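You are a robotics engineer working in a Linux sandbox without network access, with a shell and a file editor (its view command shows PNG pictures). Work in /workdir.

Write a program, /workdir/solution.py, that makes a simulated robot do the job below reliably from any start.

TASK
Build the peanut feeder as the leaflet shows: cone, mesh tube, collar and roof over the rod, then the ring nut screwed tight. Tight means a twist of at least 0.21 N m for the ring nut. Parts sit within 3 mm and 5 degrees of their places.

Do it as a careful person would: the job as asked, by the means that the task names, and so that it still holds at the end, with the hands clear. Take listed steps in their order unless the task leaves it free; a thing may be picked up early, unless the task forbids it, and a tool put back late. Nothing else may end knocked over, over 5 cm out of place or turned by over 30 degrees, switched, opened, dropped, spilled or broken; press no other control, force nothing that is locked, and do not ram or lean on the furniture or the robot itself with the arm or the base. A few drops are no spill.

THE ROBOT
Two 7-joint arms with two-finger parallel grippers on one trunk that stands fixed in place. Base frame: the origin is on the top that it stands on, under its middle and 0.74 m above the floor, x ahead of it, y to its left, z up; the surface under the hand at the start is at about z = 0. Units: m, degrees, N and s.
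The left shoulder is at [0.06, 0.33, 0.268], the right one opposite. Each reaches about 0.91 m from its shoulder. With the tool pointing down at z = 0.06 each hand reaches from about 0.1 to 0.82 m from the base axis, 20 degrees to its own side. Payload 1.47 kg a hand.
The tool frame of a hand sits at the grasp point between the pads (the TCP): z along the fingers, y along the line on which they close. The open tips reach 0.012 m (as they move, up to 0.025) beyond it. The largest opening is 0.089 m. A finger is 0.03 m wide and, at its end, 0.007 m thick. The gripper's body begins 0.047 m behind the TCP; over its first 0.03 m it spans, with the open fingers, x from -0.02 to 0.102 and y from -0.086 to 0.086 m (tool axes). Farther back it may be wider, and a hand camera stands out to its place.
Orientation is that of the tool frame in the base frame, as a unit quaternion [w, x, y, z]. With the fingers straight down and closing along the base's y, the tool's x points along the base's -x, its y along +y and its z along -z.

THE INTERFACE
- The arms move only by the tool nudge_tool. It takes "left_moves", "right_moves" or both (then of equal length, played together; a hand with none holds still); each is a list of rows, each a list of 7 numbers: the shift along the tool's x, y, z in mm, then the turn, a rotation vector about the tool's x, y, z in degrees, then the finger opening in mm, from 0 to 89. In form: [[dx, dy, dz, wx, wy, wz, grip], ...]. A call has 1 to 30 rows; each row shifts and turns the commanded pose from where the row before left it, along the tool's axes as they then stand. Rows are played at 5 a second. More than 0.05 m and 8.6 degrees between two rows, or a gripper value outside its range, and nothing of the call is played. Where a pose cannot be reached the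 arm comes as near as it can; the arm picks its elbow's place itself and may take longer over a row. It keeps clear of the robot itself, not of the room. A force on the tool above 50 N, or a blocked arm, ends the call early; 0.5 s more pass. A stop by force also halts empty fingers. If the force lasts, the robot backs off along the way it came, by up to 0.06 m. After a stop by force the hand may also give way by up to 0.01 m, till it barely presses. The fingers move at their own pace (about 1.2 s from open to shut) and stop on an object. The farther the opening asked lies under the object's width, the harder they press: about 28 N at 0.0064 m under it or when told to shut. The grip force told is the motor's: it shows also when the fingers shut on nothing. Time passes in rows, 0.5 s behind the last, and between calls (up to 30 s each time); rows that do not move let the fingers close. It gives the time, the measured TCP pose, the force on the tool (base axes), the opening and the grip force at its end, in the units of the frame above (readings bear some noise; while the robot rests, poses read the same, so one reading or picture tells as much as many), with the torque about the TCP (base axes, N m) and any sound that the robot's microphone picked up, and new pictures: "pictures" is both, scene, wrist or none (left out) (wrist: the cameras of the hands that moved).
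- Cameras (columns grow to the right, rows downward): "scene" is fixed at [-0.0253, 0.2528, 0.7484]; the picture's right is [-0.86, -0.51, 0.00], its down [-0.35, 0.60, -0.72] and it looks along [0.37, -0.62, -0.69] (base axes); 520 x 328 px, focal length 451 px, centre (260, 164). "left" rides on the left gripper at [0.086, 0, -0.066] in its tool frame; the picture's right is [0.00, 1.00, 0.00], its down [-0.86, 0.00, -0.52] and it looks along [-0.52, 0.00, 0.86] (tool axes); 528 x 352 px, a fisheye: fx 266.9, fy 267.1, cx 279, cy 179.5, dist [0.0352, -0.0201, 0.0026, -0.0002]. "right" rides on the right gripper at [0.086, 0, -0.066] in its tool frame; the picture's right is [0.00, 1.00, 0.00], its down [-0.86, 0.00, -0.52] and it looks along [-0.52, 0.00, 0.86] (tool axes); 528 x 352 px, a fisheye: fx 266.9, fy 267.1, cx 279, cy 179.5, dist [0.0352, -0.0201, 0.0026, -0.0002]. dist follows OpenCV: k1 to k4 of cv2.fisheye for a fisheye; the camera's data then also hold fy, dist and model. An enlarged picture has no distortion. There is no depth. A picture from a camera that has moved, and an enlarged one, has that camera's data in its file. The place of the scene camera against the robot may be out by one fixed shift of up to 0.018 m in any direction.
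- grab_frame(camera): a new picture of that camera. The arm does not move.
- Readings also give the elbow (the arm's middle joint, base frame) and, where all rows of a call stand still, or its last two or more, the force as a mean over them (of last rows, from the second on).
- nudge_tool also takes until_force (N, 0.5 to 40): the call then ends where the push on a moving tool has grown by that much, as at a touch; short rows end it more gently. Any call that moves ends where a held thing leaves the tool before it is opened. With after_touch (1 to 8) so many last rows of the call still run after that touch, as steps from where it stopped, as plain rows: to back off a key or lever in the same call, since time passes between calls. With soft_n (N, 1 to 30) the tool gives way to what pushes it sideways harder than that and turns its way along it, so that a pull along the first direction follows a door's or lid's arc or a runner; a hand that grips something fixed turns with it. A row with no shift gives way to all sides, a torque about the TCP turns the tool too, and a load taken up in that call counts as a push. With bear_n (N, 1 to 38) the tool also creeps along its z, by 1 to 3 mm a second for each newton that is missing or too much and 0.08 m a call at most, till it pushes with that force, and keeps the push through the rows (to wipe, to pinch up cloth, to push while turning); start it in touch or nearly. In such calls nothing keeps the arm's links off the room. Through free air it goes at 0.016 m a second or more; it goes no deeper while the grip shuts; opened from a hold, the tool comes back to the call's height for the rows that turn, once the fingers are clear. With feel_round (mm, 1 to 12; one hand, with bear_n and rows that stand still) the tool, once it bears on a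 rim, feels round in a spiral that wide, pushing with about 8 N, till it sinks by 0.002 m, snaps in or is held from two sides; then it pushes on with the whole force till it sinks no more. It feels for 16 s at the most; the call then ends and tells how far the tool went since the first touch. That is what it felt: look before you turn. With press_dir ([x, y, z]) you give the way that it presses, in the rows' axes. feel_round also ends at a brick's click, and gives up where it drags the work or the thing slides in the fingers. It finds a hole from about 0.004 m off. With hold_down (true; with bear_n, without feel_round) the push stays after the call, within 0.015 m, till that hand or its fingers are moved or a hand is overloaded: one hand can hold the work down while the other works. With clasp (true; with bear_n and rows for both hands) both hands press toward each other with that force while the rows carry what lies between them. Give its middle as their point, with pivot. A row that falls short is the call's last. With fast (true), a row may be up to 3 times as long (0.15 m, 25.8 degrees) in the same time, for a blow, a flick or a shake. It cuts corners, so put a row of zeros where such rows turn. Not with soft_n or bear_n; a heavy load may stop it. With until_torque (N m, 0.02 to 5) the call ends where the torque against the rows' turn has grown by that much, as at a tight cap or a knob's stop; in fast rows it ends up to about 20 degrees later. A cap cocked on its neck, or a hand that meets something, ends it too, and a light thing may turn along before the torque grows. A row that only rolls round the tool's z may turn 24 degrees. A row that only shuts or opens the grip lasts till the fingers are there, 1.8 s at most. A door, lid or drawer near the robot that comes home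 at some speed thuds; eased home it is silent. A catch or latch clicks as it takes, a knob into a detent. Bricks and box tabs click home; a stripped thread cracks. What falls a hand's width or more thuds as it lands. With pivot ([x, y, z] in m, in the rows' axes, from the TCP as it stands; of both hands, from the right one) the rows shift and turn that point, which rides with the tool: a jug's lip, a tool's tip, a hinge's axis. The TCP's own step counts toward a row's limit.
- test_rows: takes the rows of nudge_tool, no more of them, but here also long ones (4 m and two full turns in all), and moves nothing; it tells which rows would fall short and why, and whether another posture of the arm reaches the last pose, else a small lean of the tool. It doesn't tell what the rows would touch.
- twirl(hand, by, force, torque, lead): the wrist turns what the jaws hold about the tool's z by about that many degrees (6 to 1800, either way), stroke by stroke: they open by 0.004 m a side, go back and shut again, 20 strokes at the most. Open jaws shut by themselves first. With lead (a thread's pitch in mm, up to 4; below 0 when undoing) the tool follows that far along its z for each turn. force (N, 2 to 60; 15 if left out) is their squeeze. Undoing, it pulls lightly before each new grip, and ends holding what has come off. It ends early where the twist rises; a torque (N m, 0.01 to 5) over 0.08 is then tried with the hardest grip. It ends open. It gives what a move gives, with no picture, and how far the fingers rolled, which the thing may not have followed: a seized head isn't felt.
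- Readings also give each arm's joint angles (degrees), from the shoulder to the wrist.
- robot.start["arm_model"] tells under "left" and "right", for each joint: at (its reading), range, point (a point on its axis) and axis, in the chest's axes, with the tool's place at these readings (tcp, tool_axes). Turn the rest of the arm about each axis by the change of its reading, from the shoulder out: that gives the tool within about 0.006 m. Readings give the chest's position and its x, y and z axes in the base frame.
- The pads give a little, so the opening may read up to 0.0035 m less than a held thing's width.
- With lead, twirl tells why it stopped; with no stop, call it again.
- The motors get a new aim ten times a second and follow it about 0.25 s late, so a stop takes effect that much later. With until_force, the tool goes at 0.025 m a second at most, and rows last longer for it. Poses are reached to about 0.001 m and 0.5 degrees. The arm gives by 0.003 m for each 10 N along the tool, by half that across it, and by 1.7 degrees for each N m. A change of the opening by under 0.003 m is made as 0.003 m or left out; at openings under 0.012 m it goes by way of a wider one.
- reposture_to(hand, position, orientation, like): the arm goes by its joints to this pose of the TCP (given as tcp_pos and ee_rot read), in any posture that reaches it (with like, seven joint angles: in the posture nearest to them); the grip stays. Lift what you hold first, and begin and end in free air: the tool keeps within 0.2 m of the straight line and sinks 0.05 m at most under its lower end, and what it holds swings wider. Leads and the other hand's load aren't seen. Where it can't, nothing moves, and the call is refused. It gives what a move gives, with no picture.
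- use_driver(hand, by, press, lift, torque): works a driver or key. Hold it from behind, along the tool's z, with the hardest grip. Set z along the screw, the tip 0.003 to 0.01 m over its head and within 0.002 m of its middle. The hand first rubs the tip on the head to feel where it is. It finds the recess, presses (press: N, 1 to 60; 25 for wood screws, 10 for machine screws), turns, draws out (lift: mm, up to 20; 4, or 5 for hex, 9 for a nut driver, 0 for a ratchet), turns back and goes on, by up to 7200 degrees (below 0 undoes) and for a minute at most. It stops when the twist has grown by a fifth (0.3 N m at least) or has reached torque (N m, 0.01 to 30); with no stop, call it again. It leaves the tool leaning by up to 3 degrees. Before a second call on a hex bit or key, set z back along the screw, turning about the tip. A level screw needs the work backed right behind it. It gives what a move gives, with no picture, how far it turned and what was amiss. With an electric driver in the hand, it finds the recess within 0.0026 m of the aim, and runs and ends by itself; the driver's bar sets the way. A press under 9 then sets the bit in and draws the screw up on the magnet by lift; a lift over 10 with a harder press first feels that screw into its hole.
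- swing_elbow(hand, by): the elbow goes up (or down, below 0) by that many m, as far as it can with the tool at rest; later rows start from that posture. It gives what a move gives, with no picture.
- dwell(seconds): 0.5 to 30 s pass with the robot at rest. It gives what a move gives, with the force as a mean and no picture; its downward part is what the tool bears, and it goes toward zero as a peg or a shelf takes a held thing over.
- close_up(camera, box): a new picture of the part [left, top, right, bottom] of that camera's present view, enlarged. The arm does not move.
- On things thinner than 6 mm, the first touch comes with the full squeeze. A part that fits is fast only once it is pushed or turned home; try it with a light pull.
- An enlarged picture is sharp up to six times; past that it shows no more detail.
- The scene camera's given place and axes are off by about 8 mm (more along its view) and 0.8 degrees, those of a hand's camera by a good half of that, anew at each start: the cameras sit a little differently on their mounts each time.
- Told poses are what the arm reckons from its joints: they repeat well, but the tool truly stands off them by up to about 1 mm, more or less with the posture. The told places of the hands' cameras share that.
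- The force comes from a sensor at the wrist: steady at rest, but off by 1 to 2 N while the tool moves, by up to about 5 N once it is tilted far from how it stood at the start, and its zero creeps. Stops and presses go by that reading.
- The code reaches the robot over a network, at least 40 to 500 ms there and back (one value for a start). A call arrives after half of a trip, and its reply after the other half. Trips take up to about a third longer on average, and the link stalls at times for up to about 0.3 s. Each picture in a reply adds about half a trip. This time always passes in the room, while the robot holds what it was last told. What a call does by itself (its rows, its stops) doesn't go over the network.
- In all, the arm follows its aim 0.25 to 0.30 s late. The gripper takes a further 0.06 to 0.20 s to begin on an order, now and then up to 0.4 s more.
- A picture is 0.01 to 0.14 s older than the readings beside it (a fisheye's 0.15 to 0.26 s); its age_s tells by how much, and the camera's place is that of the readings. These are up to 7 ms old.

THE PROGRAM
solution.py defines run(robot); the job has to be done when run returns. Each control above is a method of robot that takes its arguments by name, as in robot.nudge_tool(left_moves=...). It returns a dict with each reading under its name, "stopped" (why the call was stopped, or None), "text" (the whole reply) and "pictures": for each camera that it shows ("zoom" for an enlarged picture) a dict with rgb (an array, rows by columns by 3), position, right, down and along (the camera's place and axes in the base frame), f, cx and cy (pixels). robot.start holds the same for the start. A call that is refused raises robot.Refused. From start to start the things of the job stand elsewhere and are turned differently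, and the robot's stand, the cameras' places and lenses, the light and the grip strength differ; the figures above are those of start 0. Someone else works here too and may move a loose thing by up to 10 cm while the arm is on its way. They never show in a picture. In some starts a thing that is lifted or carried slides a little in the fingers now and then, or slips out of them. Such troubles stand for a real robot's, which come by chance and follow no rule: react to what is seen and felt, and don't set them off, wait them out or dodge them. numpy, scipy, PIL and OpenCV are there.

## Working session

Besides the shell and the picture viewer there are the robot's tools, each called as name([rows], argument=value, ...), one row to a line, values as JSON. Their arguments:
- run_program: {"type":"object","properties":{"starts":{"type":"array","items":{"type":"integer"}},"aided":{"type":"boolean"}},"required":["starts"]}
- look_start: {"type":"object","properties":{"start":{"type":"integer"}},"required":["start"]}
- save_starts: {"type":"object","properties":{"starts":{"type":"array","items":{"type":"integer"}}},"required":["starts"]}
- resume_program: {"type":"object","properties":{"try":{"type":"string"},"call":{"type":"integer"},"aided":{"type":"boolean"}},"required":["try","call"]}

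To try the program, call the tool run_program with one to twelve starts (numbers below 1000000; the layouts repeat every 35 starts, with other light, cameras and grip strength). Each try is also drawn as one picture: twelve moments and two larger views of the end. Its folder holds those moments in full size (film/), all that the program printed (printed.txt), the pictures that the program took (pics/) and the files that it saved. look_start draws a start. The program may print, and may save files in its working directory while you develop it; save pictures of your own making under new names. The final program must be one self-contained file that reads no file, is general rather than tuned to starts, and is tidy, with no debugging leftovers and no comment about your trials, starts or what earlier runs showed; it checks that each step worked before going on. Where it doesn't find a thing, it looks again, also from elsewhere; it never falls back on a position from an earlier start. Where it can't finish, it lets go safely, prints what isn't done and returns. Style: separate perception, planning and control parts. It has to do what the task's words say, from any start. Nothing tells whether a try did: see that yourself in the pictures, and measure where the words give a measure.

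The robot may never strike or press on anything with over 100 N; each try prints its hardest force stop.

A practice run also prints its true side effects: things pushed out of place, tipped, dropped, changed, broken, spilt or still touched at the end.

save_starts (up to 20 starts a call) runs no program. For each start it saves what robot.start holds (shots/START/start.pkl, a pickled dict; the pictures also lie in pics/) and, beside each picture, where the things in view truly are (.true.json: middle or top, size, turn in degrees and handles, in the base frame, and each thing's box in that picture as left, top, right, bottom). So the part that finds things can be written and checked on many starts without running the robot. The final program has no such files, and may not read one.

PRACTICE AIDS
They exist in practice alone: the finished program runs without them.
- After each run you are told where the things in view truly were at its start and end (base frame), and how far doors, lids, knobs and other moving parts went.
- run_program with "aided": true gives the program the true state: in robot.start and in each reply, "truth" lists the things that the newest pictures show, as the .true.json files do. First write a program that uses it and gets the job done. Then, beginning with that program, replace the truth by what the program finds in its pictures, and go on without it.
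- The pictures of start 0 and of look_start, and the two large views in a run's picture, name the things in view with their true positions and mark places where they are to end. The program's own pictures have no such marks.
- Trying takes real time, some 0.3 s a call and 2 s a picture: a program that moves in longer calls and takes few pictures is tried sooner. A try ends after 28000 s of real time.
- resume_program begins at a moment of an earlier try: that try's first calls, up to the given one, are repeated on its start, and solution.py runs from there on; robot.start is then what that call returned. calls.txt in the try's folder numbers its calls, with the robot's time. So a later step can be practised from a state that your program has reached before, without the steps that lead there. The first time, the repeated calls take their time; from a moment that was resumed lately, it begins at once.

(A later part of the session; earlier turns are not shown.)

```bash
cd /workdir && cat src/50_arm.py src/55_room.py
```

```text
# ----------------------------------------------------------------------------------------------
# Planning: the arm
#
# A pose is [x, y, z, yaw, lean, bank]: the grasp point, the side on which the camera stands, how
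# far the hand leans over to that side, and how far the line on which the fingers close is tipped.
# ----------------------------------------------------------------------------------------------

def tool_axes(poses):
    yaw, lean, bank = np.moveaxis(np.radians(poses)[..., -3:, None], -2, 0)
    side = np.concatenate([np.cos(yaw), np.sin(yaw), 0 * yaw], axis=-1)
    closing = np.cos(bank) * np.cross(side, UP) - np.sin(bank) * UP
    down = np.cross(side, closing)
    return np.stack([np.cos(lean) * side + np.sin(lean) * down, closing, np.cos(lean) * down - np.sin(lean) * side], axis=-1)


def tool_frame(pose):
    return Frame(np.array(pose[:3]), tool_axes(pose))


def lean_and_bank(up):
    """The hand's angles at which a direction, given in tool axes, points up."""
    return np.degrees([np.arctan2(-up[0], -up[2]), np.arctan2(-up[1], np.hypot(up[0], up[2]))])


def pose_with(tool_point, at, yaw, lean, bank=0.0):
    """The pose(s) in which a point given in tool axes lies at `at`."""
    angles = np.stack(np.broadcast_arrays(yaw, lean, bank), axis=-1)
    p = at - (tool_axes(angles) @ np.asarray(tool_point)[..., None])[..., 0]
    return np.concatenate(np.broadcast_arrays(p, angles), axis=-1)


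def raised(pose, by):
    return pose + np.multiply.outer(by, [0, 0, 1, 0, 0, 0])


def yawed(pose, by):
    return pose + np.multiply.outer(by, [0, 0, 0, 1, 0, 0])


def drawn_back(pose, by):
    """The pose(s) moved back along the fingers."""
    back = np.array(pose, float)
    back[..., :3] -= by * tool_axes(back)[..., 2]
    return back


# Each link as a chain of points with a radius: the right arm with all joints at zero, from its foot.
LINKS = [
    (1, 0.050, [(0, 0, 0.268), (0, 0.08, 0.268)]),
    (2, 0.045, [(0, 0.08, 0.3), (0, 0.08, 0.37), (0, 0, 0.39), (0, 0, 0.47)]),
    (3, 0.048, [(0, 0, 0.47), (0.0525, 0, 0.561)]),
    (4, 0.045, [(0.0525, 0, 0.561), (0.0525, -0.085, 0.561), (-0.025, -0.085, 0.65), (-0.025, 0, 0.66),
                (-0.025, 0, 0.74)]),
    (5, 0.034, [(-0.025, 0, 0.74), (-0.025, -0.075, 0.82), (-0.025, -0.075, 0.9035)]),
    (6, 0.044, [(-0.025, -0.06, 0.9035), (-0.025, 0, 0.9035), (-0.101, 0, 0.88), (-0.101, 0, 0.98)]),
]


class ArmModel:
    """Kinematics of one arm, for many postures at once (joint angles in radians)."""

    def __init__(self, start, side):
        model, chest = start["arm_model"][side], np.array(start["chest position"])
        self.limits = np.radians(model["range"])
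        self.points, self.axes = model["point"] + chest, unit(np.array(model["axis"], float))
        self.tool = Frame(model["tcp"] + chest, Rotation.from_matrix(np.transpose(model["tool_axes"])).as_matrix())
        R, t = (a[0] for a in self.links(-np.radians([model["at"]])))
        self.points = np.einsum("jab,jb->ja", R[:7], self.points) + t[:7]
        self.axes = np.einsum("jab,jb->ja", R[:7], self.axes)
        self.tool = Frame(t[7], R[7]) @ self.tool
        self.foot = self.points[0] * [1, 1, 0]
        self.shoulder_height = self.points[1, 2]
        spheres = [(link, radius, *p) for link, radius, chain in LINKS for a, b in zip(chain, chain[1:])
                   for p in np.linspace(a, b, int(np.linalg.norm(np.subtract(a, b)) / 0.04) + 2)]
        spheres = np.unique(np.round(spheres, 4), axis=0)
        self.sphere_links, self.sphere_radii = spheres[:, 0].astype(int), spheres[:, 1]
        self.sphere_middles = spheres[:, 2:] + self.foot

    def links(self, q):
        """Rotation and shift of each link from where it is with all joints at zero."""
        R, t = [np.tile(np.eye(3), (len(q), 1, 1))], [np.zeros((len(q), 3))]
        for point, axis, angle in zip(self.points, self.axes, q.T):
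            K = np.cross(np.eye(3), axis)
            joint = np.eye(3) + np.multiply.outer(np.sin(angle), K) + np.multiply.outer(1 - np.cos(angle), K @ K)
            t.append(t[-1] + (R[-1] @ (point - joint @ point)[..., None])[..., 0])
            R.append(R[-1] @ joint)
        return np.stack(R, axis=1), np.stack(t, axis=1)

    def follow(self, q, poses, rounds=3, elbow=None):
        """The least joint motion that takes the tool to the poses, and by how much it falls short.

        With `elbow`, the elbow is also swung to that angle.
        """
        wanted = tool_axes(poses)
        for _ in range(rounds):
            R, t = self.links(q)
            p = R[:, 7] @ self.tool.p + t[:, 7]
            twist = 0.5 * np.cross(R[:, 7] @ self.tool.R, wanted, axis=1).sum(axis=2)
            error = np.hstack([poses[:, :3] - p, twist])
            short = np.linalg.norm(error * [1, 1, 1, 0.2, 0.2, 0.2], axis=1)
            axes = np.einsum("njab,jb->nja", R[:, :7], self.axes)
            joints = np.einsum("njab,jb->nja", R[:, :7], self.points) + t[:, :7]
            Jt = np.concatenate([np.cross(axes, p[:, None] - joints), axes], axis=2)
            if elbow is not None:
                angle, onward = self.elbow(q)
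                slope = np.einsum("nja,na->nj", np.cross(axes, joints[:, 3:4] - joints), unit(onward)) * (np.arange(7) < 3)
                Jt = np.concatenate([Jt, slope[..., None]], axis=2)
                error = np.column_stack([error, np.radians(elbow - angle) * np.linalg.norm(onward, axis=1)])
            step = Jt @ np.linalg.solve(Jt.transpose(0, 2, 1) @ Jt + 2e-5 * np.eye(error.shape[1]), error[..., None])
            q = q + np.clip(step[..., 0], -0.4, 0.4)
        return q, short

    def elbow(self, q):
        """How far the elbow has swung to the left about the line of shoulder and wrist, and its way on per radian."""
        R, t = self.links(q)
        elbow, wrist = (R[:, j] @ self.points[j] + t[:, j] - self.foot - self.shoulder_height * UP for j in (3, 5))
        left, onward = unit(np.cross(UP, wrist)), np.cross(elbow, unit(wrist))
        return np.degrees(np.arctan2(np.sum(elbow * left, axis=1), np.sum(onward * left, axis=1))), onward

    def at_rest(self, azimuth):
        """Postures with the elbow up and the hand pointing down, and their poses."""
        q = np.tile(np.radians([0, -10, 0, 120, 0, 70, 0]), (len(azimuth), 1))
        q[:, 0] = np.radians(azimuth)
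        R, t = self.links(q)
        return q, np.column_stack([R[:, 7] @ self.tool.p + t[:, 7], np.outer(azimuth, [1, 0, 0])])

    def joint_room(self, q):
        """Degrees left to the nearest joint limit."""
        return np.degrees(np.minimum(q - self.limits[:, 0], self.limits[:, 1] - q).min(axis=1))

    @staticmethod
    def shoulder_room(q):
        """Degrees left to the posture in which the shoulder locks, and from which the elbow may go either way."""
        return np.degrees(np.hypot(q[:, 1], np.abs(q[:, 2]) - np.pi / 2))

    def tool_at(self, q):
        R, t = self.links(q[None])
        return Frame(t[0, 7], R[0, 7]) @ self.tool

    def points_at(self, q, on_tool):
        """The middles of the links' spheres, and points given in tool axes."""
        R, t = self.links(q)
        return (np.einsum("nsab,sb->nsa", R[:, self.sphere_links], self.sphere_middles) + t[:, self.sphere_links],
                np.einsum("nab,sb->nsa", R[:, 7], self.tool.outer(on_tool)) + t[:, 7:])

    def polar(self, poses):
        out = np.array(poses, float)
        offset = out[..., :3] - self.foot
        out[..., 0], out[..., 1] = np.hypot(offset[..., 0], offset[..., 1]), bearing(offset)
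        return out

    def cartesian(self, polar):
        out = np.array(polar, float)
        angle = np.radians(polar[..., 1])
        out[..., 0] = self.foot[0] + polar[..., 0] * np.cos(angle)
        out[..., 1] = self.foot[1] + polar[..., 0] * np.sin(angle)
        return out

    def unwound(self, stretches):
        """Stretches with whole turns taken off their yaws, so that the wrist begins each within its range."""
        first = self.polar(stretches[..., :1, :])
        twist = first[..., 3] - first[..., 1]
        return yawed(stretches, wrap(twist) - twist)

    def between(self, a, b, share):
        """Poses on the way from `a` to `b` that swings round the arm's foot."""
        return self.cartesian((1 - share) * self.polar(a) + share * self.polar(b))


# ----------------------------------------------------------------------------------------------
# Planning: what is in the way
# ----------------------------------------------------------------------------------------------

LEFT_PARKED = np.array([0.35, 0.33, 0.36, 200.0, 0.0, 0.0])
ELBOW_ANGLES = (0, 20, -20, 40, -40, 60, 80)
TIGHT, BLOCKED = 3.0, 100.0
LEAST_SLACK = -0.008


def segment_distance(points, a, b):
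    a, b = np.asarray(a, float), np.asarray(b, float)
    share = np.clip((points - a) @ (b - a) / ((b - a) @ (b - a)), 0, 1)
    return np.linalg.norm(points - a - share[..., None] * (b - a), axis=-1)


def cylinder_distance(points, foot, radius, height):
    out = np.hypot(points[..., 0] - foot[0], points[..., 1] - foot[1]) - radius
    above = points[..., 2] - height
    return np.hypot(np.maximum(out, 0), np.maximum(above, 0)) + np.minimum(np.maximum(out, above), 0)


@dataclass
class Room:
    """What is known of the surroundings.

    `places` holds the dish and the loose parts; `stack` lists what rides on the dish, with heights.
    The parts in `upset` may have fallen, so they may lie anywhere and in any way.
    """
    right_wall: float
    front_wall: float
    leaflets: list = field(default_factory=list)
    bare: np.ndarray = None
    places: dict = field(default_factory=dict)
    stack: list = field(default_factory=lambda: [(DISH, 0.0), (ROD, 0.0)])
    last_seen: dict = field(default_factory=dict)
    upset: set = field(default_factory=set)

    def lose(self, shape, place=None):
        """Forget a thing's place, but keep it, or else the given one, as the first at which to search."""
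        place = self.places.pop(shape, place)
        if place:
            self.last_seen[shape] = place.outer(shape.middle) * [1, 1, 0]

    def suspect(self, shape):
        """Note that a part may have fallen; the dish is taken to stay upright."""
        self.upset |= {shape} - {DISH}

    def layers(self, shape):
        return self.stack if shape is DISH else [(shape, 0.0)]

    def bodies(self, without=None):
        return [(layer, place @ Frame(height * UP)) for shape, place in self.places.items() if shape is not without
                for layer, height in self.layers(shape)]

    def furniture_distance(self, points):
        x, y = points[..., 0], points[..., 1]
        door_frame = 0.06 * ramp(x, 0.0, -0.08)
        camera_pole = segment_distance(points, (-0.01, 0, 0), (-0.2, 0, 0.7)) - 0.06
        left_arm = segment_distance(points, (0.0, 0.36, 0.4), LEFT_PARKED[:3] + 0.1 * UP) - 0.14
        return np.min([y - self.right_wall - door_frame, self.front_wall - x, camera_pole, left_arm]
                      + [leaflet.distance(points) for leaflet in self.leaflets], axis=0)

    def parts_distance(self, points, shapes):
        """Distance to the nearest of these things, up to 0.08."""
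        distance = np.full(points.shape[:-1], 0.08)
        for shape in set(shapes) & set(self.places):
            for layer, height in self.layers(shape):
                local = self.places[shape].inner(points) - height * UP
                near = np.linalg.norm(local - layer.middle, axis=-1) < layer.reach + 0.08
                distance[near] = np.minimum(distance[near], layer.distance(local[near]))
        return distance

    def spots_for(self, shape, foot):
        """Points of the table where a part may be; only one that has fallen may lie on another."""
        spots = GRID[(GRID[..., 0] > -0.06) & (GRID[..., 1] < 0.25) & (np.linalg.norm(GRID - foot, axis=-1) > 0.06)]
        spots = spots[(spots[:, 0] < self.front_wall) & (spots[:, 1] > self.right_wall)]
        if shape in self.upset:
            return spots[self.furniture_distance(spots) > 0]
        for other, place in self.places.items():
            if other is not shape:
                gap = np.linalg.norm((spots - place.outer(other.middle))[:, :2], axis=1)
                spots = spots[gap > 0.8 * max(other.radius, shape.radius)]
        return spots

    def crampedness(self, spots, foot, shape):
        """The cost of leaving a thing at these points of the table: best are roomy ones in easy reach of the arm."""
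        lacking = np.maximum(min(shape.reach + 0.1, 0.14) - self.furniture_distance(spots), 0)
        for other in set(self.places) - {shape}:
            gaps = np.linalg.norm((spots - self.places[other].outer(other.middle))[:, :2], axis=1) - other.reach - shape.reach
            lacking = np.maximum(lacking, (0.07 if DISH in (shape, other) else 0.035) - gaps)
        awkward = np.maximum(np.abs(np.linalg.norm((spots - foot)[:, :2], axis=1) - 0.31) - 0.07, 0)
        return 200 * lacking + 30 * awkward

    def clearings(self, foot, near, shape):
        """A few points of bare table that suit a thing and are close by, each with a cost."""
        space = cv2.distanceTransform(self.bare.astype(np.uint8), cv2.DIST_L2, 3)[::3, ::3].ravel() * CELL
        spots = GRID[::3, ::3].reshape(-1, 3)
        costs = np.maximum(self.crampedness(spots, foot, shape), 200 * (min(shape.reach + 0.04, 0.08) - space))
        costs += 3 * np.linalg.norm((spots - near)[:, :2], axis=1)
        for _ in range(4):
            best = np.argmin(costs)
            yield spots[best], costs[best]
            costs[np.linalg.norm(spots - spots[best], axis=1) < 0.06] = np.inf


@dataclass
class Load:
    """What the hand is like on a stretch: its opening, and what it holds and where (in tool axes)."""
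    opening: float
    shape: Shape = None
    seat: Frame = None

    def spheres(self):
        if self.shape is None:
            return np.zeros((0, 4))
        size = min(self.shape.radius, self.shape.height / 2)
        middles = [(self.shape.radius - size) * heading(angle) + z * UP for angle in range(0, 360, 45)
                   for z in np.linspace(size, self.shape.height - size, 3)]
        middles = self.seat.outer(np.unique(np.round(middles, 4), axis=0))
        return np.column_stack([middles, np.full(len(middles), 1.15 * size)])

    @property
    def upright(self):
        """The hand's lean and bank at which the held part stands upright."""
        return lean_and_bank(self.seat.R[:, 2])

    def depth(self, poses):
        """How far hand and load reach down below the grasp point."""
        spheres = np.vstack([hand_spheres(self.opening), self.spheres()])
        return (spheres[:, 3] - tool_axes(poses)[..., 2, :] @ spheres[:, :3].T).max(axis=-1)


@dataclass
class Route:
    """A way to the stretch with this number: through corners for the tool, or through postures."""
    cost: float
    number: int
    stretch: np.ndarray
    corners: np.ndarray = None
    postures: np.ndarray = None


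class Planner:
    """Chooses ways for the whole arm by playing many candidates on its model."""

    def __init__(self, arm, room):
        self.arm, self.room = arm, room
        self.failed_poses = []

    def passing_height(self, load, poses):
        """The height of the grasp point at which hand and load pass above the feeder."""
        top = max(height + shape.height for shape, height in self.room.stack)
        return top + load.depth(poses) + (0.025 if load.shape else 0.012)

    def slacks(self, q, load, touching=(), floor=0.0):
        """For each posture, the room to spare on several counts (below 0: too tight).

        The pads and the load may meet the table and the things in `touching`; the rest has to keep above `floor`.
        """
        arm, room = self.arm, self.room
        local = np.vstack([hand_spheres(load.opening), load.spheres()])
        links, hand = arm.points_at(q, local[:, :3])
        outer, inner = arm.sphere_links >= 5, arm.sphere_links <= 2
        front = np.concatenate([hand, links[:, outer]], axis=1)
        radii = np.concatenate([local[:, 3], arm.sphere_radii[outer]])
        body = np.ones(len(radii), bool)
        body[:PAD_SPHERES] = body[len(local) - len(load.spheres()):len(local)] = False
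        column = np.minimum(cylinder_distance(front, arm.foot, 0.048, arm.shoulder_height),
                            cylinder_distance(front, arm.foot, 0.066, 0.12))
        upper_arm = np.linalg.norm(front[:, PAD_SPHERES:, None] - links[:, None, inner], axis=-1)
        upper_arm -= radii[PAD_SPHERES:, None] + arm.sphere_radii[inner]
        return {
            "arm and furniture": (room.furniture_distance(links) - arm.sphere_radii).min(axis=1) - 0.026,
            "hand and furniture": (room.furniture_distance(hand) - local[:, 3]).min(axis=1) - 0.005,
            "hand and parts": 2 * ((room.parts_distance(front, set(room.places) - set(touching)) - radii).min(axis=1) - 0.003),
            "hand and its work": 8 * (room.parts_distance(front[:, body], touching) - radii[body]).min(axis=1),
            "hand and table": 3 * ((front[:, body, 2] - radii[body]).min(axis=1) - floor - 0.002),
            "hand and column": (column - radii).min(axis=1) - 0.005,
            "hand and upper arm": upper_arm.min(axis=(1, 2)) + 0.015,
            "joints": 0.003 * (arm.joint_room(q) - 3),
            "shoulder in line": 0.003 * (arm.shoulder_room(q) - 3),
        }

    def least_slack(self, q, load, touching=(), grace=0.0, floor=0.0):
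        return np.min(np.array(list(self.slacks(q, load, touching, floor).values())) + grace, axis=0)

    def play(self, q, ways, load, touching=(), grace=0.0):
        """Follow ways (candidate, corner, pose) from `q`: the end postures and the least slack on each."""
        q = np.array(np.broadcast_to(q, (len(ways), 7)))
        least = np.ones(len(ways))
        for a, b in zip(ways.transpose(1, 0, 2), ways.transpose(1, 0, 2)[1:]):
            size = np.abs(self.arm.polar(b) - self.arm.polar(a)) / [0.05, 15, 0.05, 18, 15, 15]
            steps = np.maximum(np.ceil(size.max(axis=1)), 1)
            for step in range(1, int(steps.max()) + 1):
                i = np.flatnonzero((step <= steps) & (least > -0.03))
                if len(i):
                    poses = self.arm.between(a[i], b[i], step / steps[i, None])
                    q[i], short = self.arm.follow(q[i], poses)
                    slack = self.least_slack(q[i], load, touching, grace)
                    least[i] = np.minimum(least[i], np.where(short < 0.004, slack, -1.0))
        return q, least

    def is_open(self, q, way, load, touching=()):
        """Whether the arm gets along a way without using up all its margins."""
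        return self.play(q, np.array([way]), load, touching)[1][0] > LEAST_SLACK

    def keeps_off_furniture(self, q, poses):
        """Whether the arm keeps its distance, or at least comes no closer, as the tool goes through close poses."""
        postures = [q[None]]
        for pose in poses:
            postures.append(self.arm.follow(postures[-1], pose[None])[0])
        slack = self.slacks(np.vstack(postures), Load(0.0))["arm and furniture"]
        return slack.min() > min(slack[0] - 0.002, LEAST_SLACK)

    def postures(self, stretches, load, touching=()):
        """A posture in which to begin each stretch of corners, and the stretch's cost.

        If all are tight with the elbow up, other places of the elbow are tried.
        """
        stretches = self.arm.unwound(np.concatenate([stretches[:, :1], stretches], axis=1))
        q, rest = self.arm.at_rest(self.arm.polar(stretches[:, 0])[:, 1])
        for share in np.linspace(0, 1, 9)[1:]:
            q, _ = self.arm.follow(q, self.arm.between(rest, stretches[:, 0], share), rounds=2)
        best, costs = q.copy(), tightness(self.play(q, stretches, load, touching)[1])
        for elbow in ELBOW_ANGLES if costs.min() > TIGHT else ():
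            swung = self.arm.follow(q, stretches[:, 0], rounds=8, elbow=elbow)[0]
            others = 1 + tightness(self.play(swung, stretches, load, touching)[1])
            best[others < costs], costs = swung[others < costs], np.minimum(others, costs)
        return best, costs

    def rate(self, stretches, load, touching=()):
        return self.postures(stretches, load, touching)[1] + distrust(stretches, self.failed_poses)

    def ways(self, start, goal, load):
        """Candidate corners from `start` to `goal` that pass above everything on the table."""
        a, b = self.arm.polar(start), self.arm.polar(goal)
        b[3] = b[1] + wrap(b[3] - b[1])
        yaws = [b[3]] if abs(b[3] - b[1]) < 150 else [b[3], b[3] - 360 * np.sign(b[3] - b[1])]
        heights = self.passing_height(load, np.linspace(a, b, 5))
        for yaw, radius, extra, timing in itertools.product(yaws, (None, 0.24, 0.32, 0.4), (0.0, 0.08), (0, 1, 2)):
            b[3] = yaw
            first, second = a.copy(), b.copy()
            if timing == 1:
                first[3:] = a[1] + b[3] - b[1], *b[4:]
            if timing == 2:
                second[3:] = b[1] + a[3] - a[1], *a[4:]
            for corner in (first, second):
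                corner[0] = radius or corner[0]
                corner[2] = max(corner[2], heights.max() + extra)
            yield self.arm.cartesian(np.array([a, raised(a, max(heights[0] - a[2], 0)), first, second, b]))

    def route(self, q, start, stretches, costs, load, touching=()):
        """The best safe route to the beginning of one of the stretches.

        It leads the tool through corners or, where that is tight, the joints through postures.
        Where the arm already stands too tight, a route may be as tight, but no worse.
        """
        grace = np.maximum(0.004 - np.array(list(self.slacks(q[None], load).values())), 0)
        numbers = [i for i in np.argsort(costs)[:6] if costs[i] < BLOCKED]
        if not numbers:
            raise NoWay("no room for the arm")
        options = [(way, yawed(stretches[i], way[-1, 3] - stretches[i, 0, 3]), i)
                   for i in numbers for way in self.ways(start, stretches[i, 0], load)]
        ways, onward, goals = map(np.array, zip(*options))
        change = np.abs(np.diff(ways, axis=1))
        seconds = np.maximum(np.linalg.norm(change[..., :3], axis=-1) / 0.17, np.linalg.norm(change[..., 3:], axis=-1) / 35)
        arrived, slack = self.play(q, ways, load, grace=grace)
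        tight = tightness(slack) + 0.5 * tightness(self.play(arrived, onward, load, touching)[1])
        totals = costs[goals] + tight + 0.05 * seconds.sum(axis=1)
        k = np.argmin(totals)
        best = Route(totals[k], goals[k], onward[k], corners=ways[k, 1:])
        if tight[k] > TIGHT or totals[k] > costs.min() + 2 * TIGHT:
            for i, goal, cramped in zip(numbers, *self.postures(stretches[numbers], load, touching)):
                least = costs[i] + 0.5 * cramped + 1.5
                if least < best.cost:
                    postures, cost = self.by_joints(q, goal, load, grace)
                    route = Route(least + cost, i, self.arm.unwound(stretches[i]), postures=postures)
                    best = min(best, route, key=lambda option: option.cost)
        if best.cost > BLOCKED:
            raise NoWay("no safe way for the arm")
        return best

    def by_joints(self, q, goal, load, grace):
        """Postures from `q` to `goal` by way of one of many drawn at random, and the cost of that."""
        draw, middle = np.random.default_rng(0), (q + goal) / 2
        tools = [self.arm.tool_at(posture).p for posture in (q, goal)]
        rests = self.arm.at_rest(draw.uniform(-20, 20, 400) + bearing(np.mean(tools, axis=0) - self.arm.foot))[0]
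        rests[:, 6] = middle[6]
        vias = middle + draw.random((400, 1)) * (rests - middle) + draw.random((400, 1)) * draw.normal(0, 0.7, (400, 7))
        floor = min(tools[0][2], tools[1][2], 0.16) - 0.06
        lengths = np.abs(vias - q).max(axis=1) + np.abs(vias - goal).max(axis=1)
        kept = np.argsort(0.3 * lengths + tightness(self.least_slack(vias, load, grace=grace, floor=floor)))[:50]
        ways = np.concatenate([np.linspace(q, vias[kept], 21)[1:], np.linspace(vias[kept], goal, 21)[1:]])
        slack = self.least_slack(ways.reshape(-1, 7), load, grace=grace, floor=floor).reshape(40, -1).min(axis=0)
        costs = 0.3 * lengths[kept] + tightness(slack)
        return np.array([vias[kept[np.argmin(costs)]], goal]), costs.min()

    def climbed(self, poses, load, slant=1.0):
        """The poses taken up to passing height, `slant` times as slantwise as the fingers point, or as is wise."""
        height = np.maximum(self.passing_height(load, poses) - poses[..., 2], 0.01)[..., None]
        back = -tool_axes(poses)[..., 2]
        aside = slant * back[..., :2] / np.maximum(back[..., 2:], 0.75)
        return poses + height * np.concatenate([aside, np.broadcast_to([1, 0, 0, 0], (*aside.shape[:-1], 4))], axis=-1)

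    def way_up(self, q, start, load):
        """Corners that take the hand from the table to passing height: straight up, or along the fingers."""
        clear = raised(start, 0.02) if load.shape else drawn_back(start, 0.03)
        ways = np.array([[clear, self.climbed(clear, load, slant)] for slant in (0, 0.5, 1)])
        q = self.arm.follow(q[None], clear[None])[0]
        return ways[np.argmin(tightness(self.play(q, ways, load)[1]) + [0, 0.2, 0.4])]


def distrust(stretches, failed_poses):
    """The cost of ending near poses at which the arm has failed before."""
    change = stretches[:, -1:] - np.reshape(failed_poses, (-1, 6))
    unlike = np.linalg.norm(change[..., :3], axis=-1) / 0.06 + np.linalg.norm(wrap(change[..., 3:]), axis=-1) / 45
    return 4 * TIGHT * ramp(unlike, 1, 0).sum(axis=1)


def tightness(slack):
    """The cost of having little room to spare."""
    return 4 * ramp(slack, 0.04, 0.0) ** 2 + (slack <= 0) * BLOCKED / 4 + (slack <= LEAST_SLACK / 2) * (3 - slack) * BLOCKED
```

```bash
cd /workdir && cat src/60_grips.py src/70_hand.py src/75_eyes.py
```

```text
# ----------------------------------------------------------------------------------------------
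# Planning: how to take a part and bring it to the rod
# ----------------------------------------------------------------------------------------------

YAWS = np.arange(-180.0, 180.0, 15.0)
LAST_STRETCH = 0.05
RELEASE = 0.016
CLEAR_OF_RING = 0.04
STROKE = 90.0
SLIDE = 0.075
DETOUR = 12.0


@dataclass
class Grip:
    """The fingers on one of a part's handles, with the hand at a yaw and a lean."""
    part: Part
    handle: Handle
    yaw: float
    lean: float

    @property
    def opening(self):
        return self.handle.width + (0.013 if self.handle.kind == "rim" else 0.02)

    @property
    def detour(self):
        """What it costs if the part has to be laid down and taken again before it can go over the rod."""
        return DETOUR * (self.handle in self.part.spare)

    def caught(self, opening):
        """Whether fingers that have shut to this opening hold the handle; edges sink into the pads."""
        width = self.handle.width
        return max(width - 0.0055, 0.3 * width) < opening < width + 0.003

    def angles(self, place):
        """The hand's angles, squared up to the part where that matters."""
        closing = self.handle.closing(place)
        return self.yaw + (0 if closing is None else wrap(bearing(closing) + 90 - self.yaw, 90)), self.lean, 0.0

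    def seatings(self, place):
        """Poses for the shut fingers, and how well the handle lies on the pads in each.

        That is below 0 where the fingers would meet the table or the rest of the part, or close askew.
        """
        handle, tip, angles = self.handle, finger_reach(self.handle.width), self.angles(place)
        contacts = place.outer(np.outer(np.linspace(*handle.span, 5), UP))
        across, depth = np.meshgrid(np.arange(-0.016, 0.0161, 0.001), np.arange(0, 0.0145, 0.0005))
        poses = pose_with(np.column_stack([across.ravel(), 0 * across.ravel(), tip - depth.ravel()]), contacts[2], *angles)
        R = tool_axes(angles)
        edges = [(x, 0) for x in np.linspace(-1, 1, 13)] + [(x, back) for x in (-1, 1) for back in (0.004, 0.01, 0.018)]
        outline = poses[:, None, :3] + np.array([(PAD_HALF_WIDTH * x, handle.width / 2 + 0.001, tip - back) for x, back in edges]) @ R.T
        closing = handle.closing(place)
        clear = (outline[..., 2].min(axis=1) > handle.floor) & (closing is None or abs(closing[2]) < 0.72)
        clear &= self.part.distance(place.inner(outline)).min(axis=1) > 0.0009
        local = (contacts - poses[:, None, :3]) @ R
        margins = np.minimum(PAD_HALF_WIDTH - np.abs(local[..., 0]), tip - 0.001 - local[..., 2])
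        return poses, np.where(clear, np.sqrt(np.clip(margins / 0.009, 0, 1)).mean(axis=1) - np.abs(across.ravel()) - depth.ravel(), -1)

    def pose(self, place):
        poses, firmness = self.seatings(place)
        return poses[np.argmax(firmness)]

    def firmness(self, place):
        return self.seatings(place)[1].max()

    def squared(self, seat):
        """The part's place in tool axes once the pads have pushed its handle into line."""
        axis, held_at = unit(seat.R[:, 2] * [1, 0, 1]), self.handle.span.mean() * UP
        R = np.column_stack([np.cross([0, 1, 0], axis), [0, 1, 0], axis]) @ turn(90 * (self.handle.kind == "rim") * UP)
        return Frame(seat.outer(held_at) * [1, 0, 1] - R @ held_at, R)


class Pinch(Grip):
    """The fingers on both faces of an overturned roof, at the highest point of its rim."""

    def seatings(self, place):
        (r1, z1), (r0, z0) = self.part.profile[1:3]
        spoke = unit((place.R.T @ heading(self.yaw + 90) if place.on_end else place.R[2]) * [1, 1, 0])
        rim, outward = place.outer(r1 * spoke + z1 / 2 * UP), place.R @ ((r1 - r0) * spoke + (z1 - z0) * UP)
        yaw = self.yaw + wrap(bearing(outward) + 90 - self.yaw, 90)
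        bank = np.clip(np.degrees(np.arctan2(outward @ heading(yaw - 90), outward[2])), -62, 62)
        return pose_with([0, 0, finger_reach(0) - 0.016], rim, yaw, 0.0, bank)[None], np.array([0.5])

    def squared(self, seat):
        return seat


class Clamp(Grip):
    """The fingers on both sides of a whole part, close to the table; this serves only to drag it."""
    detour = 1.5 * DETOUR

    def caught(self, opening):
        return opening > 0.003

    def seatings(self, place):
        skin = place.outer(self.part.skin())
        along = skin @ heading(self.yaw + 90)
        tips = fingertips(self.handle.width)
        lowest = [PAD_HALF_WIDTH * np.clip(self.lean / 30, -1, 1), 0, tips[0, 2]]
        pose = pose_with(lowest, skin[[along.argmin(), along.argmax()]].mean(axis=0), self.yaw, self.lean)
        pose = raised(pose, 0.0005 - tool_frame(pose).outer(fingertips(np.ptp(along)))[:, 2].min())
        return pose[None], np.array([0.5 if np.ptp(along) < self.handle.width else -1])

    def squared(self, seat):
        return seat


def possible_grips(part, place):
    """Families of grips; in each the part sits about alike in the hand."""
    standing = place.tilt < 45
    leans = (-30, -15, 0, 10, 20, 28, 35, 42, 50) if standing else (-60, -52, -45, -35, -25, -15, -8, 0, 8, 15, 25, 35, 45)
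    families = []
    for handle in part.handles + part.spare * (not standing):
        kind, own_leans = (Pinch, [0]) if handle.kind == "shell" else (Grip, leans)
        closing = handle.closing(place)
        if closing is None:
            families += [[kind(part, handle, yaw, lean) for yaw in YAWS] for lean in own_leans]
        else:
            families += [[kind(part, handle, bearing(closing) + side, lean)] for side in (-90, 90) for lean in own_leans]
    whole = Handle(0, 0, min(2000 * part.reach, 65))
    yaws = [yaw for yaw in YAWS if Clamp(part, whole, yaw, 0).firmness(place) > 0]
    return families + [[Clamp(part, whole, yaw, lean) for yaw in yaws] for lean in (0, 15, 30, 45, -15, -30, -45) if yaws]


def descents(planner, load, at, yaws, lean, bank):
    """Stretches that bring the held part's foot straight down to a point."""
    poses = pose_with(load.seat.p, at, yaws, lean, bank)
    return np.stack([planner.climbed(raised(poses, 0.015), load, slant=0), poses], axis=1)


def threadings(planner, load):
    """Stretches that bring the held part upright down the rod to its seat, and their costs.

    With the camera hanging under the hand, the rod cannot be seen.
    """
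    seat = planner.room.places[DISH].outer(load.shape.seat * UP)
    stretches = descents(planner, load, seat, YAWS, *load.upright)
    opened = Load(load.shape.handles[0].width + RELEASE, load.shape, load.seat)
    return stretches, planner.rate(stretches, opened, [DISH]) + DETOUR * (load.upright[0] > 65)


def turnings(load, grip):
    """The hand's leans and banks for laying a part down, with a cost for not laying it as it usually rests."""
    angles = np.array([(0, 0, a) if isinstance(grip, Pinch) else (0, a, 0) for a in range(-70, 71, 5)], float)
    ups = tool_axes(angles)[:, 2] @ load.seat.R
    usual = load.shape.lying(load.shape.rests[0], 0).R[2]
    costs = np.degrees(np.arccos(np.clip(np.maximum(ups @ usual, ups @ (usual * [1, -1, 1])), -1, 1))) / 12
    return angles[:, 1:], costs + (np.abs(angles).max(axis=1) / 50) ** 2


def grip_choices(planner, part):
    """Grips on a part with their approaches and costs; those that do not reach the rod cost `DETOUR` more."""
    place, choices = planner.room.places[part], []
    for family in possible_grips(part, place):
        grip, firmness = family[0], family[0].firmness(place)
        if firmness < 0.25 or any(cost < grip.detour for *_, cost in choices):
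            continue
        poses, hand = np.array([grip.pose(place) for grip in family]), Load(grip.opening)
        near = drawn_back(poses, LAST_STRETCH)
        stretches = np.stack([planner.climbed(near, hand), near, poses], axis=1)
        costs = planner.rate(stretches, hand, [part]) + 8 * max(0.7 - firmness, 0)
        load = Load(grip.opening, part, tool_frame(poses[0]).inverse() @ place)
        onward = max(DETOUR, grip.detour) + turnings(load, grip)[1].min()
        if costs.min() < BLOCKED and not grip.detour:
            onward = min(threadings(planner, load)[1].min(), onward)
        if place.tilt < 45:
            costs += abs(grip.lean - part.lean) / 12
        elif not grip.detour:
            costs += abs(abs(grip.lean) - part.lean) / 10
        choices += zip(family, stretches, costs + onward)
    if not choices:
        raise NoWay(f"the fingers find no hold on the {part.name}")
    grips, stretches, costs = zip(*choices)
    return grips, np.array(stretches), np.array(costs)


def layings(planner, load, grip, near):
    """Stretches that set the held part down in a clearing, turned so that it is easy to take again."""
    shape, (tilts, tilt_costs) = load.shape, turnings(load, grip)
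    stretches, costs = [], []
    for (clearing, cost), k in itertools.product(planner.room.clearings(planner.arm.foot, near, shape),
                                                 np.argsort(tilt_costs)[:7:2]):
        rest = Frame(np.zeros(3), tool_axes([0, *tilts[k]]) @ load.seat.R)
        foot = -(rest.R @ shape.middle) * [1, 1, 0] - (shape.skin() @ rest.R[2]).min() * UP
        stretches.append(descents(planner, load, clearing + np.array([turn(yaw * UP) @ foot for yaw in YAWS]), YAWS, *tilts[k]))
        astray = wrap(bearing(rest.R[:, 2]) + YAWS - bearing(clearing - planner.arm.foot))
        costs.append(cost + tilt_costs[k] + (not rest.on_end) * np.abs(astray) / 30)
    stretches = np.concatenate(stretches)
    stretches = np.concatenate([stretches, drawn_back(stretches[:, 1:], 0.03)], axis=1)
    return stretches, np.concatenate(costs) + planner.rate(stretches, load)


def dragging(planner, q, start, load):
    """The pose to which a held thing is best drawn along the table."""
    ends = raised(start, 0.001) + np.array([[*SLIDE * heading(way), 0, 0, 0] for way in YAWS])
    costs = planner.room.crampedness(ends[:, :3] * [1, 1, 0], planner.arm.foot, load.shape)
    ways = np.stack(np.broadcast_arrays(start, ends), axis=1)
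    return ends[np.argmin(costs + tightness(planner.play(q, ways, load)[1]))]


def sweeps(planner, part):
    """Stretches that set the shut fingers down beside a part and push it along the table, and their costs."""
    place, hand = planner.room.places[part], Load(0.0)
    middle, top = place.outer(part.middle) * [1, 1, 0], place.outer(part.skin())[:, 2].max()
    ways, yaws, leans, heights = np.array(list(itertools.product(
        YAWS[::2], YAWS[::3], (-40, -20, 0, 20, 40), (0.003, min(0.8 * top, 0.045))))).T
    ways = np.array([heading(way) for way in ways])
    lowest = np.column_stack([PAD_HALF_WIDTH * np.sign(leans), 0 * leans, 0 * leans + finger_reach(0)])
    poses = pose_with(lowest, middle + np.outer(heights, UP), yaws, leans)
    pads = hand_spheres(0.0)[:PAD_SPHERES]
    offsets, pushes = pads[:, :3] @ tool_axes(poses).transpose(0, 2, 1), np.pad(ways, ((0, 0), (0, 3)))
    for _ in range(50):
        touches = (part.distance(place.inner(poses[:, None, :3] + offsets)) - pads[:, 3]).min(axis=1) < 0.003
        poses[touches] -= 0.002 * pushes[touches]
    veers = np.array([0, 35, -35])
    shifts = np.array([SLIDE * pushes[:, :3] @ turn(veer * UP) for veer in veers])
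    cramped = np.array([planner.room.crampedness(middle + shift, planner.arm.foot, part) for shift in shifts])
    cramped += 1.5 * (veers != 0)[:, None]
    ends = poses + np.pad(shifts[cramped.argmin(axis=0), np.arange(len(poses))], ((0, 0), (0, 3)))
    stretches = np.stack([planner.climbed(poses, hand), poses, ends], axis=1)
    costs = cramped.min(axis=0) + 20 * heights + np.abs(leans) / 40
    return stretches, costs - costs.min() + planner.rate(stretches, hand, [part])


def screwing_pose(foot, yaw):
    """The hand above a nut with its foot at this point, the fingertips just clear of the nut's body."""
    return pose_with([0, 0, finger_reach(0.005)], foot + (NUT.profile[-1, 1] + 0.002) * UP, yaw, 0.0)


def strokes(planner):
    """Stretches that come down over the nut and turn through one stroke, and their costs."""
    poses = screwing_pose(planner.room.places[DISH].outer(NUT.seat * UP), YAWS)
    stretches = np.stack([raised(poses, 0.06), poses, yawed(poses, -STROKE)], axis=1)
    return stretches, planner.rate(stretches, Load(CLEAR_OF_RING), [DISH])


def free_sight(camera, load, above_axis):
    """A line of sight in the camera's axes, `above_axis` degrees up in the picture, that passes beside the load."""
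    spheres = load.spheres()
    middles = camera.inner(spheres[:, :3])
    for aside in range(0, 36, 5):
        ray = turn([above_axis, aside, 0])[:, 2]
        if np.all(np.linalg.norm(np.cross(middles, ray), axis=1) - spheres[:, 3] > 0.12 * middles @ ray):
            break
    return ray


def viewpoints(planner, camera, load, point, yaw, lean, distance, above_axis):
    """Poses that show a point; they cost more the less they are as wished."""
    turns, leans, nearer = np.array(list(itertools.product(
        range(-180, 180, 20), (0, -12, 12, -25, 25, -45), (0, 0.06, -0.05, -0.1)))).T
    ray = free_sight(camera, load, above_axis)
    poses = pose_with(camera.outer(np.outer(distance - nearer, ray)), point, yaw + turns, lean + leans)
    too_low = np.maximum(planner.passing_height(load, poses) - poses[:, 2], 0)
    poses = raised(poses, too_low)[:, None]
    cramped = ramp(planner.arm.polar(poses)[:, 0, 0], 0.18, 0.05) + ramp(poses[:, 0, 0] - planner.arm.foot[0], 0.02, -0.1)
    costs = np.abs(turns) / 50 + np.abs(leans) / 15 + np.abs(nearer) * 8 + 3 * cramped + 60 * too_low
    return poses, costs + planner.rate(poses, load)


# ----------------------------------------------------------------------------------------------
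# Control
# ----------------------------------------------------------------------------------------------

IDLE_OPENING = 0.014
PRESS = 25.0
AIMED_TWIST, SURE_TWIST = 0.38, 0.3


class Hand:
    """One arm's readings and moves."""

    def __init__(self, robot, side, arm):
        self.robot, self.side, self.arm = robot, side, arm
        self.pose = np.array([0, 0, 0, -180.0 if side == "right" else 180.0, 0, 0])
        self.idle_force, self.idle_twist = np.zeros(3), 0.0
        self.note(robot.start)
        self.asked_opening = min(self.opening, 0.089)
        self.held = None

    @property
    def load(self):
        return self.held or Load(self.asked_opening)

    def note(self, reply):
        def read(name):
            return np.array(reply[f"{self.side}_{name}"], float)

        self.frame = Frame(read("tcp_pos"), Rotation.from_quat(np.roll(read("ee_rot"), -1)).as_matrix())
        yaw = self.pose[3] + wrap(bearing(self.frame.R[:, 1]) + 90 - self.pose[3])
        self.pose = np.array([*self.frame.p, yaw, *lean_and_bank(self.frame.R[2])])
        self.q = np.radians(read("joint angles"))
        self.force, self.twist = read("contact_force") - self.idle_force, read("ft_torque")[2] - self.idle_twist
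        self.opening = float(read("grip_width"))
        return reply["stopped"]

    def tare(self):
        """Take the present force and twist as zero for the readings to come."""
        self.idle_force, self.idle_twist = self.idle_force + self.force, self.idle_twist + self.twist

    def rows(self, poses):
        rows, last = [], self.frame
        for frame in map(tool_frame, poses):
            step = last.inverse() @ frame
            spin = Rotation.from_matrix(step.R).as_rotvec(degrees=True)
            rows.append([*(1000 * step.p).tolist(), *spin.tolist(), 1000 * float(self.asked_opening)])
            last = frame
        return rows

    def send(self, rows, **options):
        return self.note(self.robot.nudge_tool(**{f"{self.side}_moves": rows}, **options))

    def can_follow(self, poses):
        """Whether the robot itself finds these poses in reach, one after the other."""
        return "fall short" not in self.robot.test_rows(**{f"{self.side}_moves": self.rows(poses)})["text"]

    def follow(self, poses, **options):
        """Go through the poses; returns why the arm stopped early, or None."""
        for first in range(0, len(poses), 30):
            some = poses[first:first + 30]
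            rows = self.rows(some)
            self.pose[3] = some[len(some) // 2][3]
            stopped = self.send(rows, **options)
            if stopped:
                return stopped
        return None

    def steps(self, corners, shift=0.035, spin=7.0):
        """Poses from here through the corners, swinging round the arm's foot."""
        poses = [self.pose]
        for corner in corners:
            fine = self.arm.between(poses[-1], corner, np.linspace(0, 1, 21)[:, None])
            change = np.abs(np.diff(fine, axis=0)).max(axis=0) * 20
            count = int(max(np.linalg.norm(change[:3]) / shift, np.linalg.norm(change[3:]) / spin)) + 1
            poses += list(self.arm.between(poses[-1], corner, np.arange(1, count + 1)[:, None] / count))
        return poses[1:]

    def line(self, pose, shift=0.03, **options):
        """Go straight to a pose nearby."""
        change = pose - self.pose
        change[3] = wrap(change[3])
        count = int(max(np.linalg.norm(change[:3]) / shift, np.linalg.norm(change[3:]) / 7.0)) + 1
        return self.follow(np.linspace(self.pose, self.pose + change, count + 1)[1:], **options)

    def is_at(self, pose, within=0.004):
        return np.linalg.norm((pose - self.pose)[:3]) < within and np.abs(wrap((pose - self.pose)[3:])).max() < 2

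    def roll(self, angle, step, shift=(0, 0, 0), **options):
        """Turn about the fingers' direction, clockwise seen from behind."""
        count = max(int(np.ceil(abs(angle) / step)), 2)
        rows = np.tile([0, 0, 0, 0, 0, angle / count, 1000 * self.asked_opening], (count, 1))
        rows[0, :3] = 1000 * np.asarray(shift) @ self.frame.R
        return self.send(rows.tolist(), **options)

    def go_by_joints(self, postures):
        """Go through postures in short hops; returns why the arm did not, or None."""
        for first, last in zip([self.q, *postures], postures):
            for q in np.linspace(first, last, int(np.abs(last - first).max() / 0.4) + 2)[1:]:
                frame = self.arm.tool_at(q)
                try:
                    stopped = self.note(self.robot.reposture_to(
                        hand=self.side, position=frame.p.tolist(), like=np.degrees(q).tolist(),
                        orientation=np.roll(Rotation.from_matrix(frame.R).as_quat(), 1).tolist()))
                except self.robot.Refused as refusal:
                    stopped = str(refusal)
                if stopped:
                    return stopped
        return None

    def set_fingers(self, opening):
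        self.asked_opening = opening
        self.send([[0.0] * 6 + [1000 * float(opening)]])


class Eyes:
    """The hand's camera: takes pictures and keeps the correction of its mount."""

    def __init__(self, robot, hand):
        self.robot, self.hand = robot, hand
        data = robot.start["pictures"][hand.side]
        self.wood = wood_colour(data["rgb"])
        self.mount = Frame(np.zeros(3))
        self.certainty = np.diag(np.repeat([0.006, np.radians(0.8)], 3) ** -2.0)
        self.first = self.develop(data)
        self.told_in_hand = hand.frame.inverse() @ self.first.told

    def develop(self, data):
        picture = Picture(data, self.mount, self.wood)
        margin = 0.0006 + 2 * np.sqrt(np.linalg.inv(self.certainty).diagonal()[:3].max())
        for box in finger_boxes(self.hand.opening, min(margin, 0.007)):
            picture.cover(self.hand.frame.outer(box))
        return picture

    @property
    def in_hand(self):
        return self.told_in_hand @ self.mount

    def picture(self):
        return self.develop(self.robot.grab_frame(camera=self.hand.side)["pictures"][self.hand.side])

    def close_up(self, bodies, margin):
        """An enlarged picture that takes in the bodies, given as (shape, place)."""
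        lens = self.first.lens
        points = np.vstack([place.outer(shape.skin(margin)) for shape, place in bodies])
        uv = np.clip(lens.project((self.hand.frame @ self.in_hand).inner(points)), 0, lens.size)
        size = np.clip(np.ptp(uv, axis=0).max(), 60, lens.size.min())
        corner = np.clip((uv.min(axis=0) + uv.max(axis=0) - size) / 2, 0, lens.size - size)
        reply = self.robot.close_up(camera=self.hand.side, box=[int(v) for v in (*corner, *(corner + size))])
        return self.develop(reply["pictures"]["zoom"])

    def fit(self, things, pictures, reach, obstacles=(), shifts=()):
        return Fit(things, pictures, self.mount, self.certainty, obstacles).run(reach, shifts)
```

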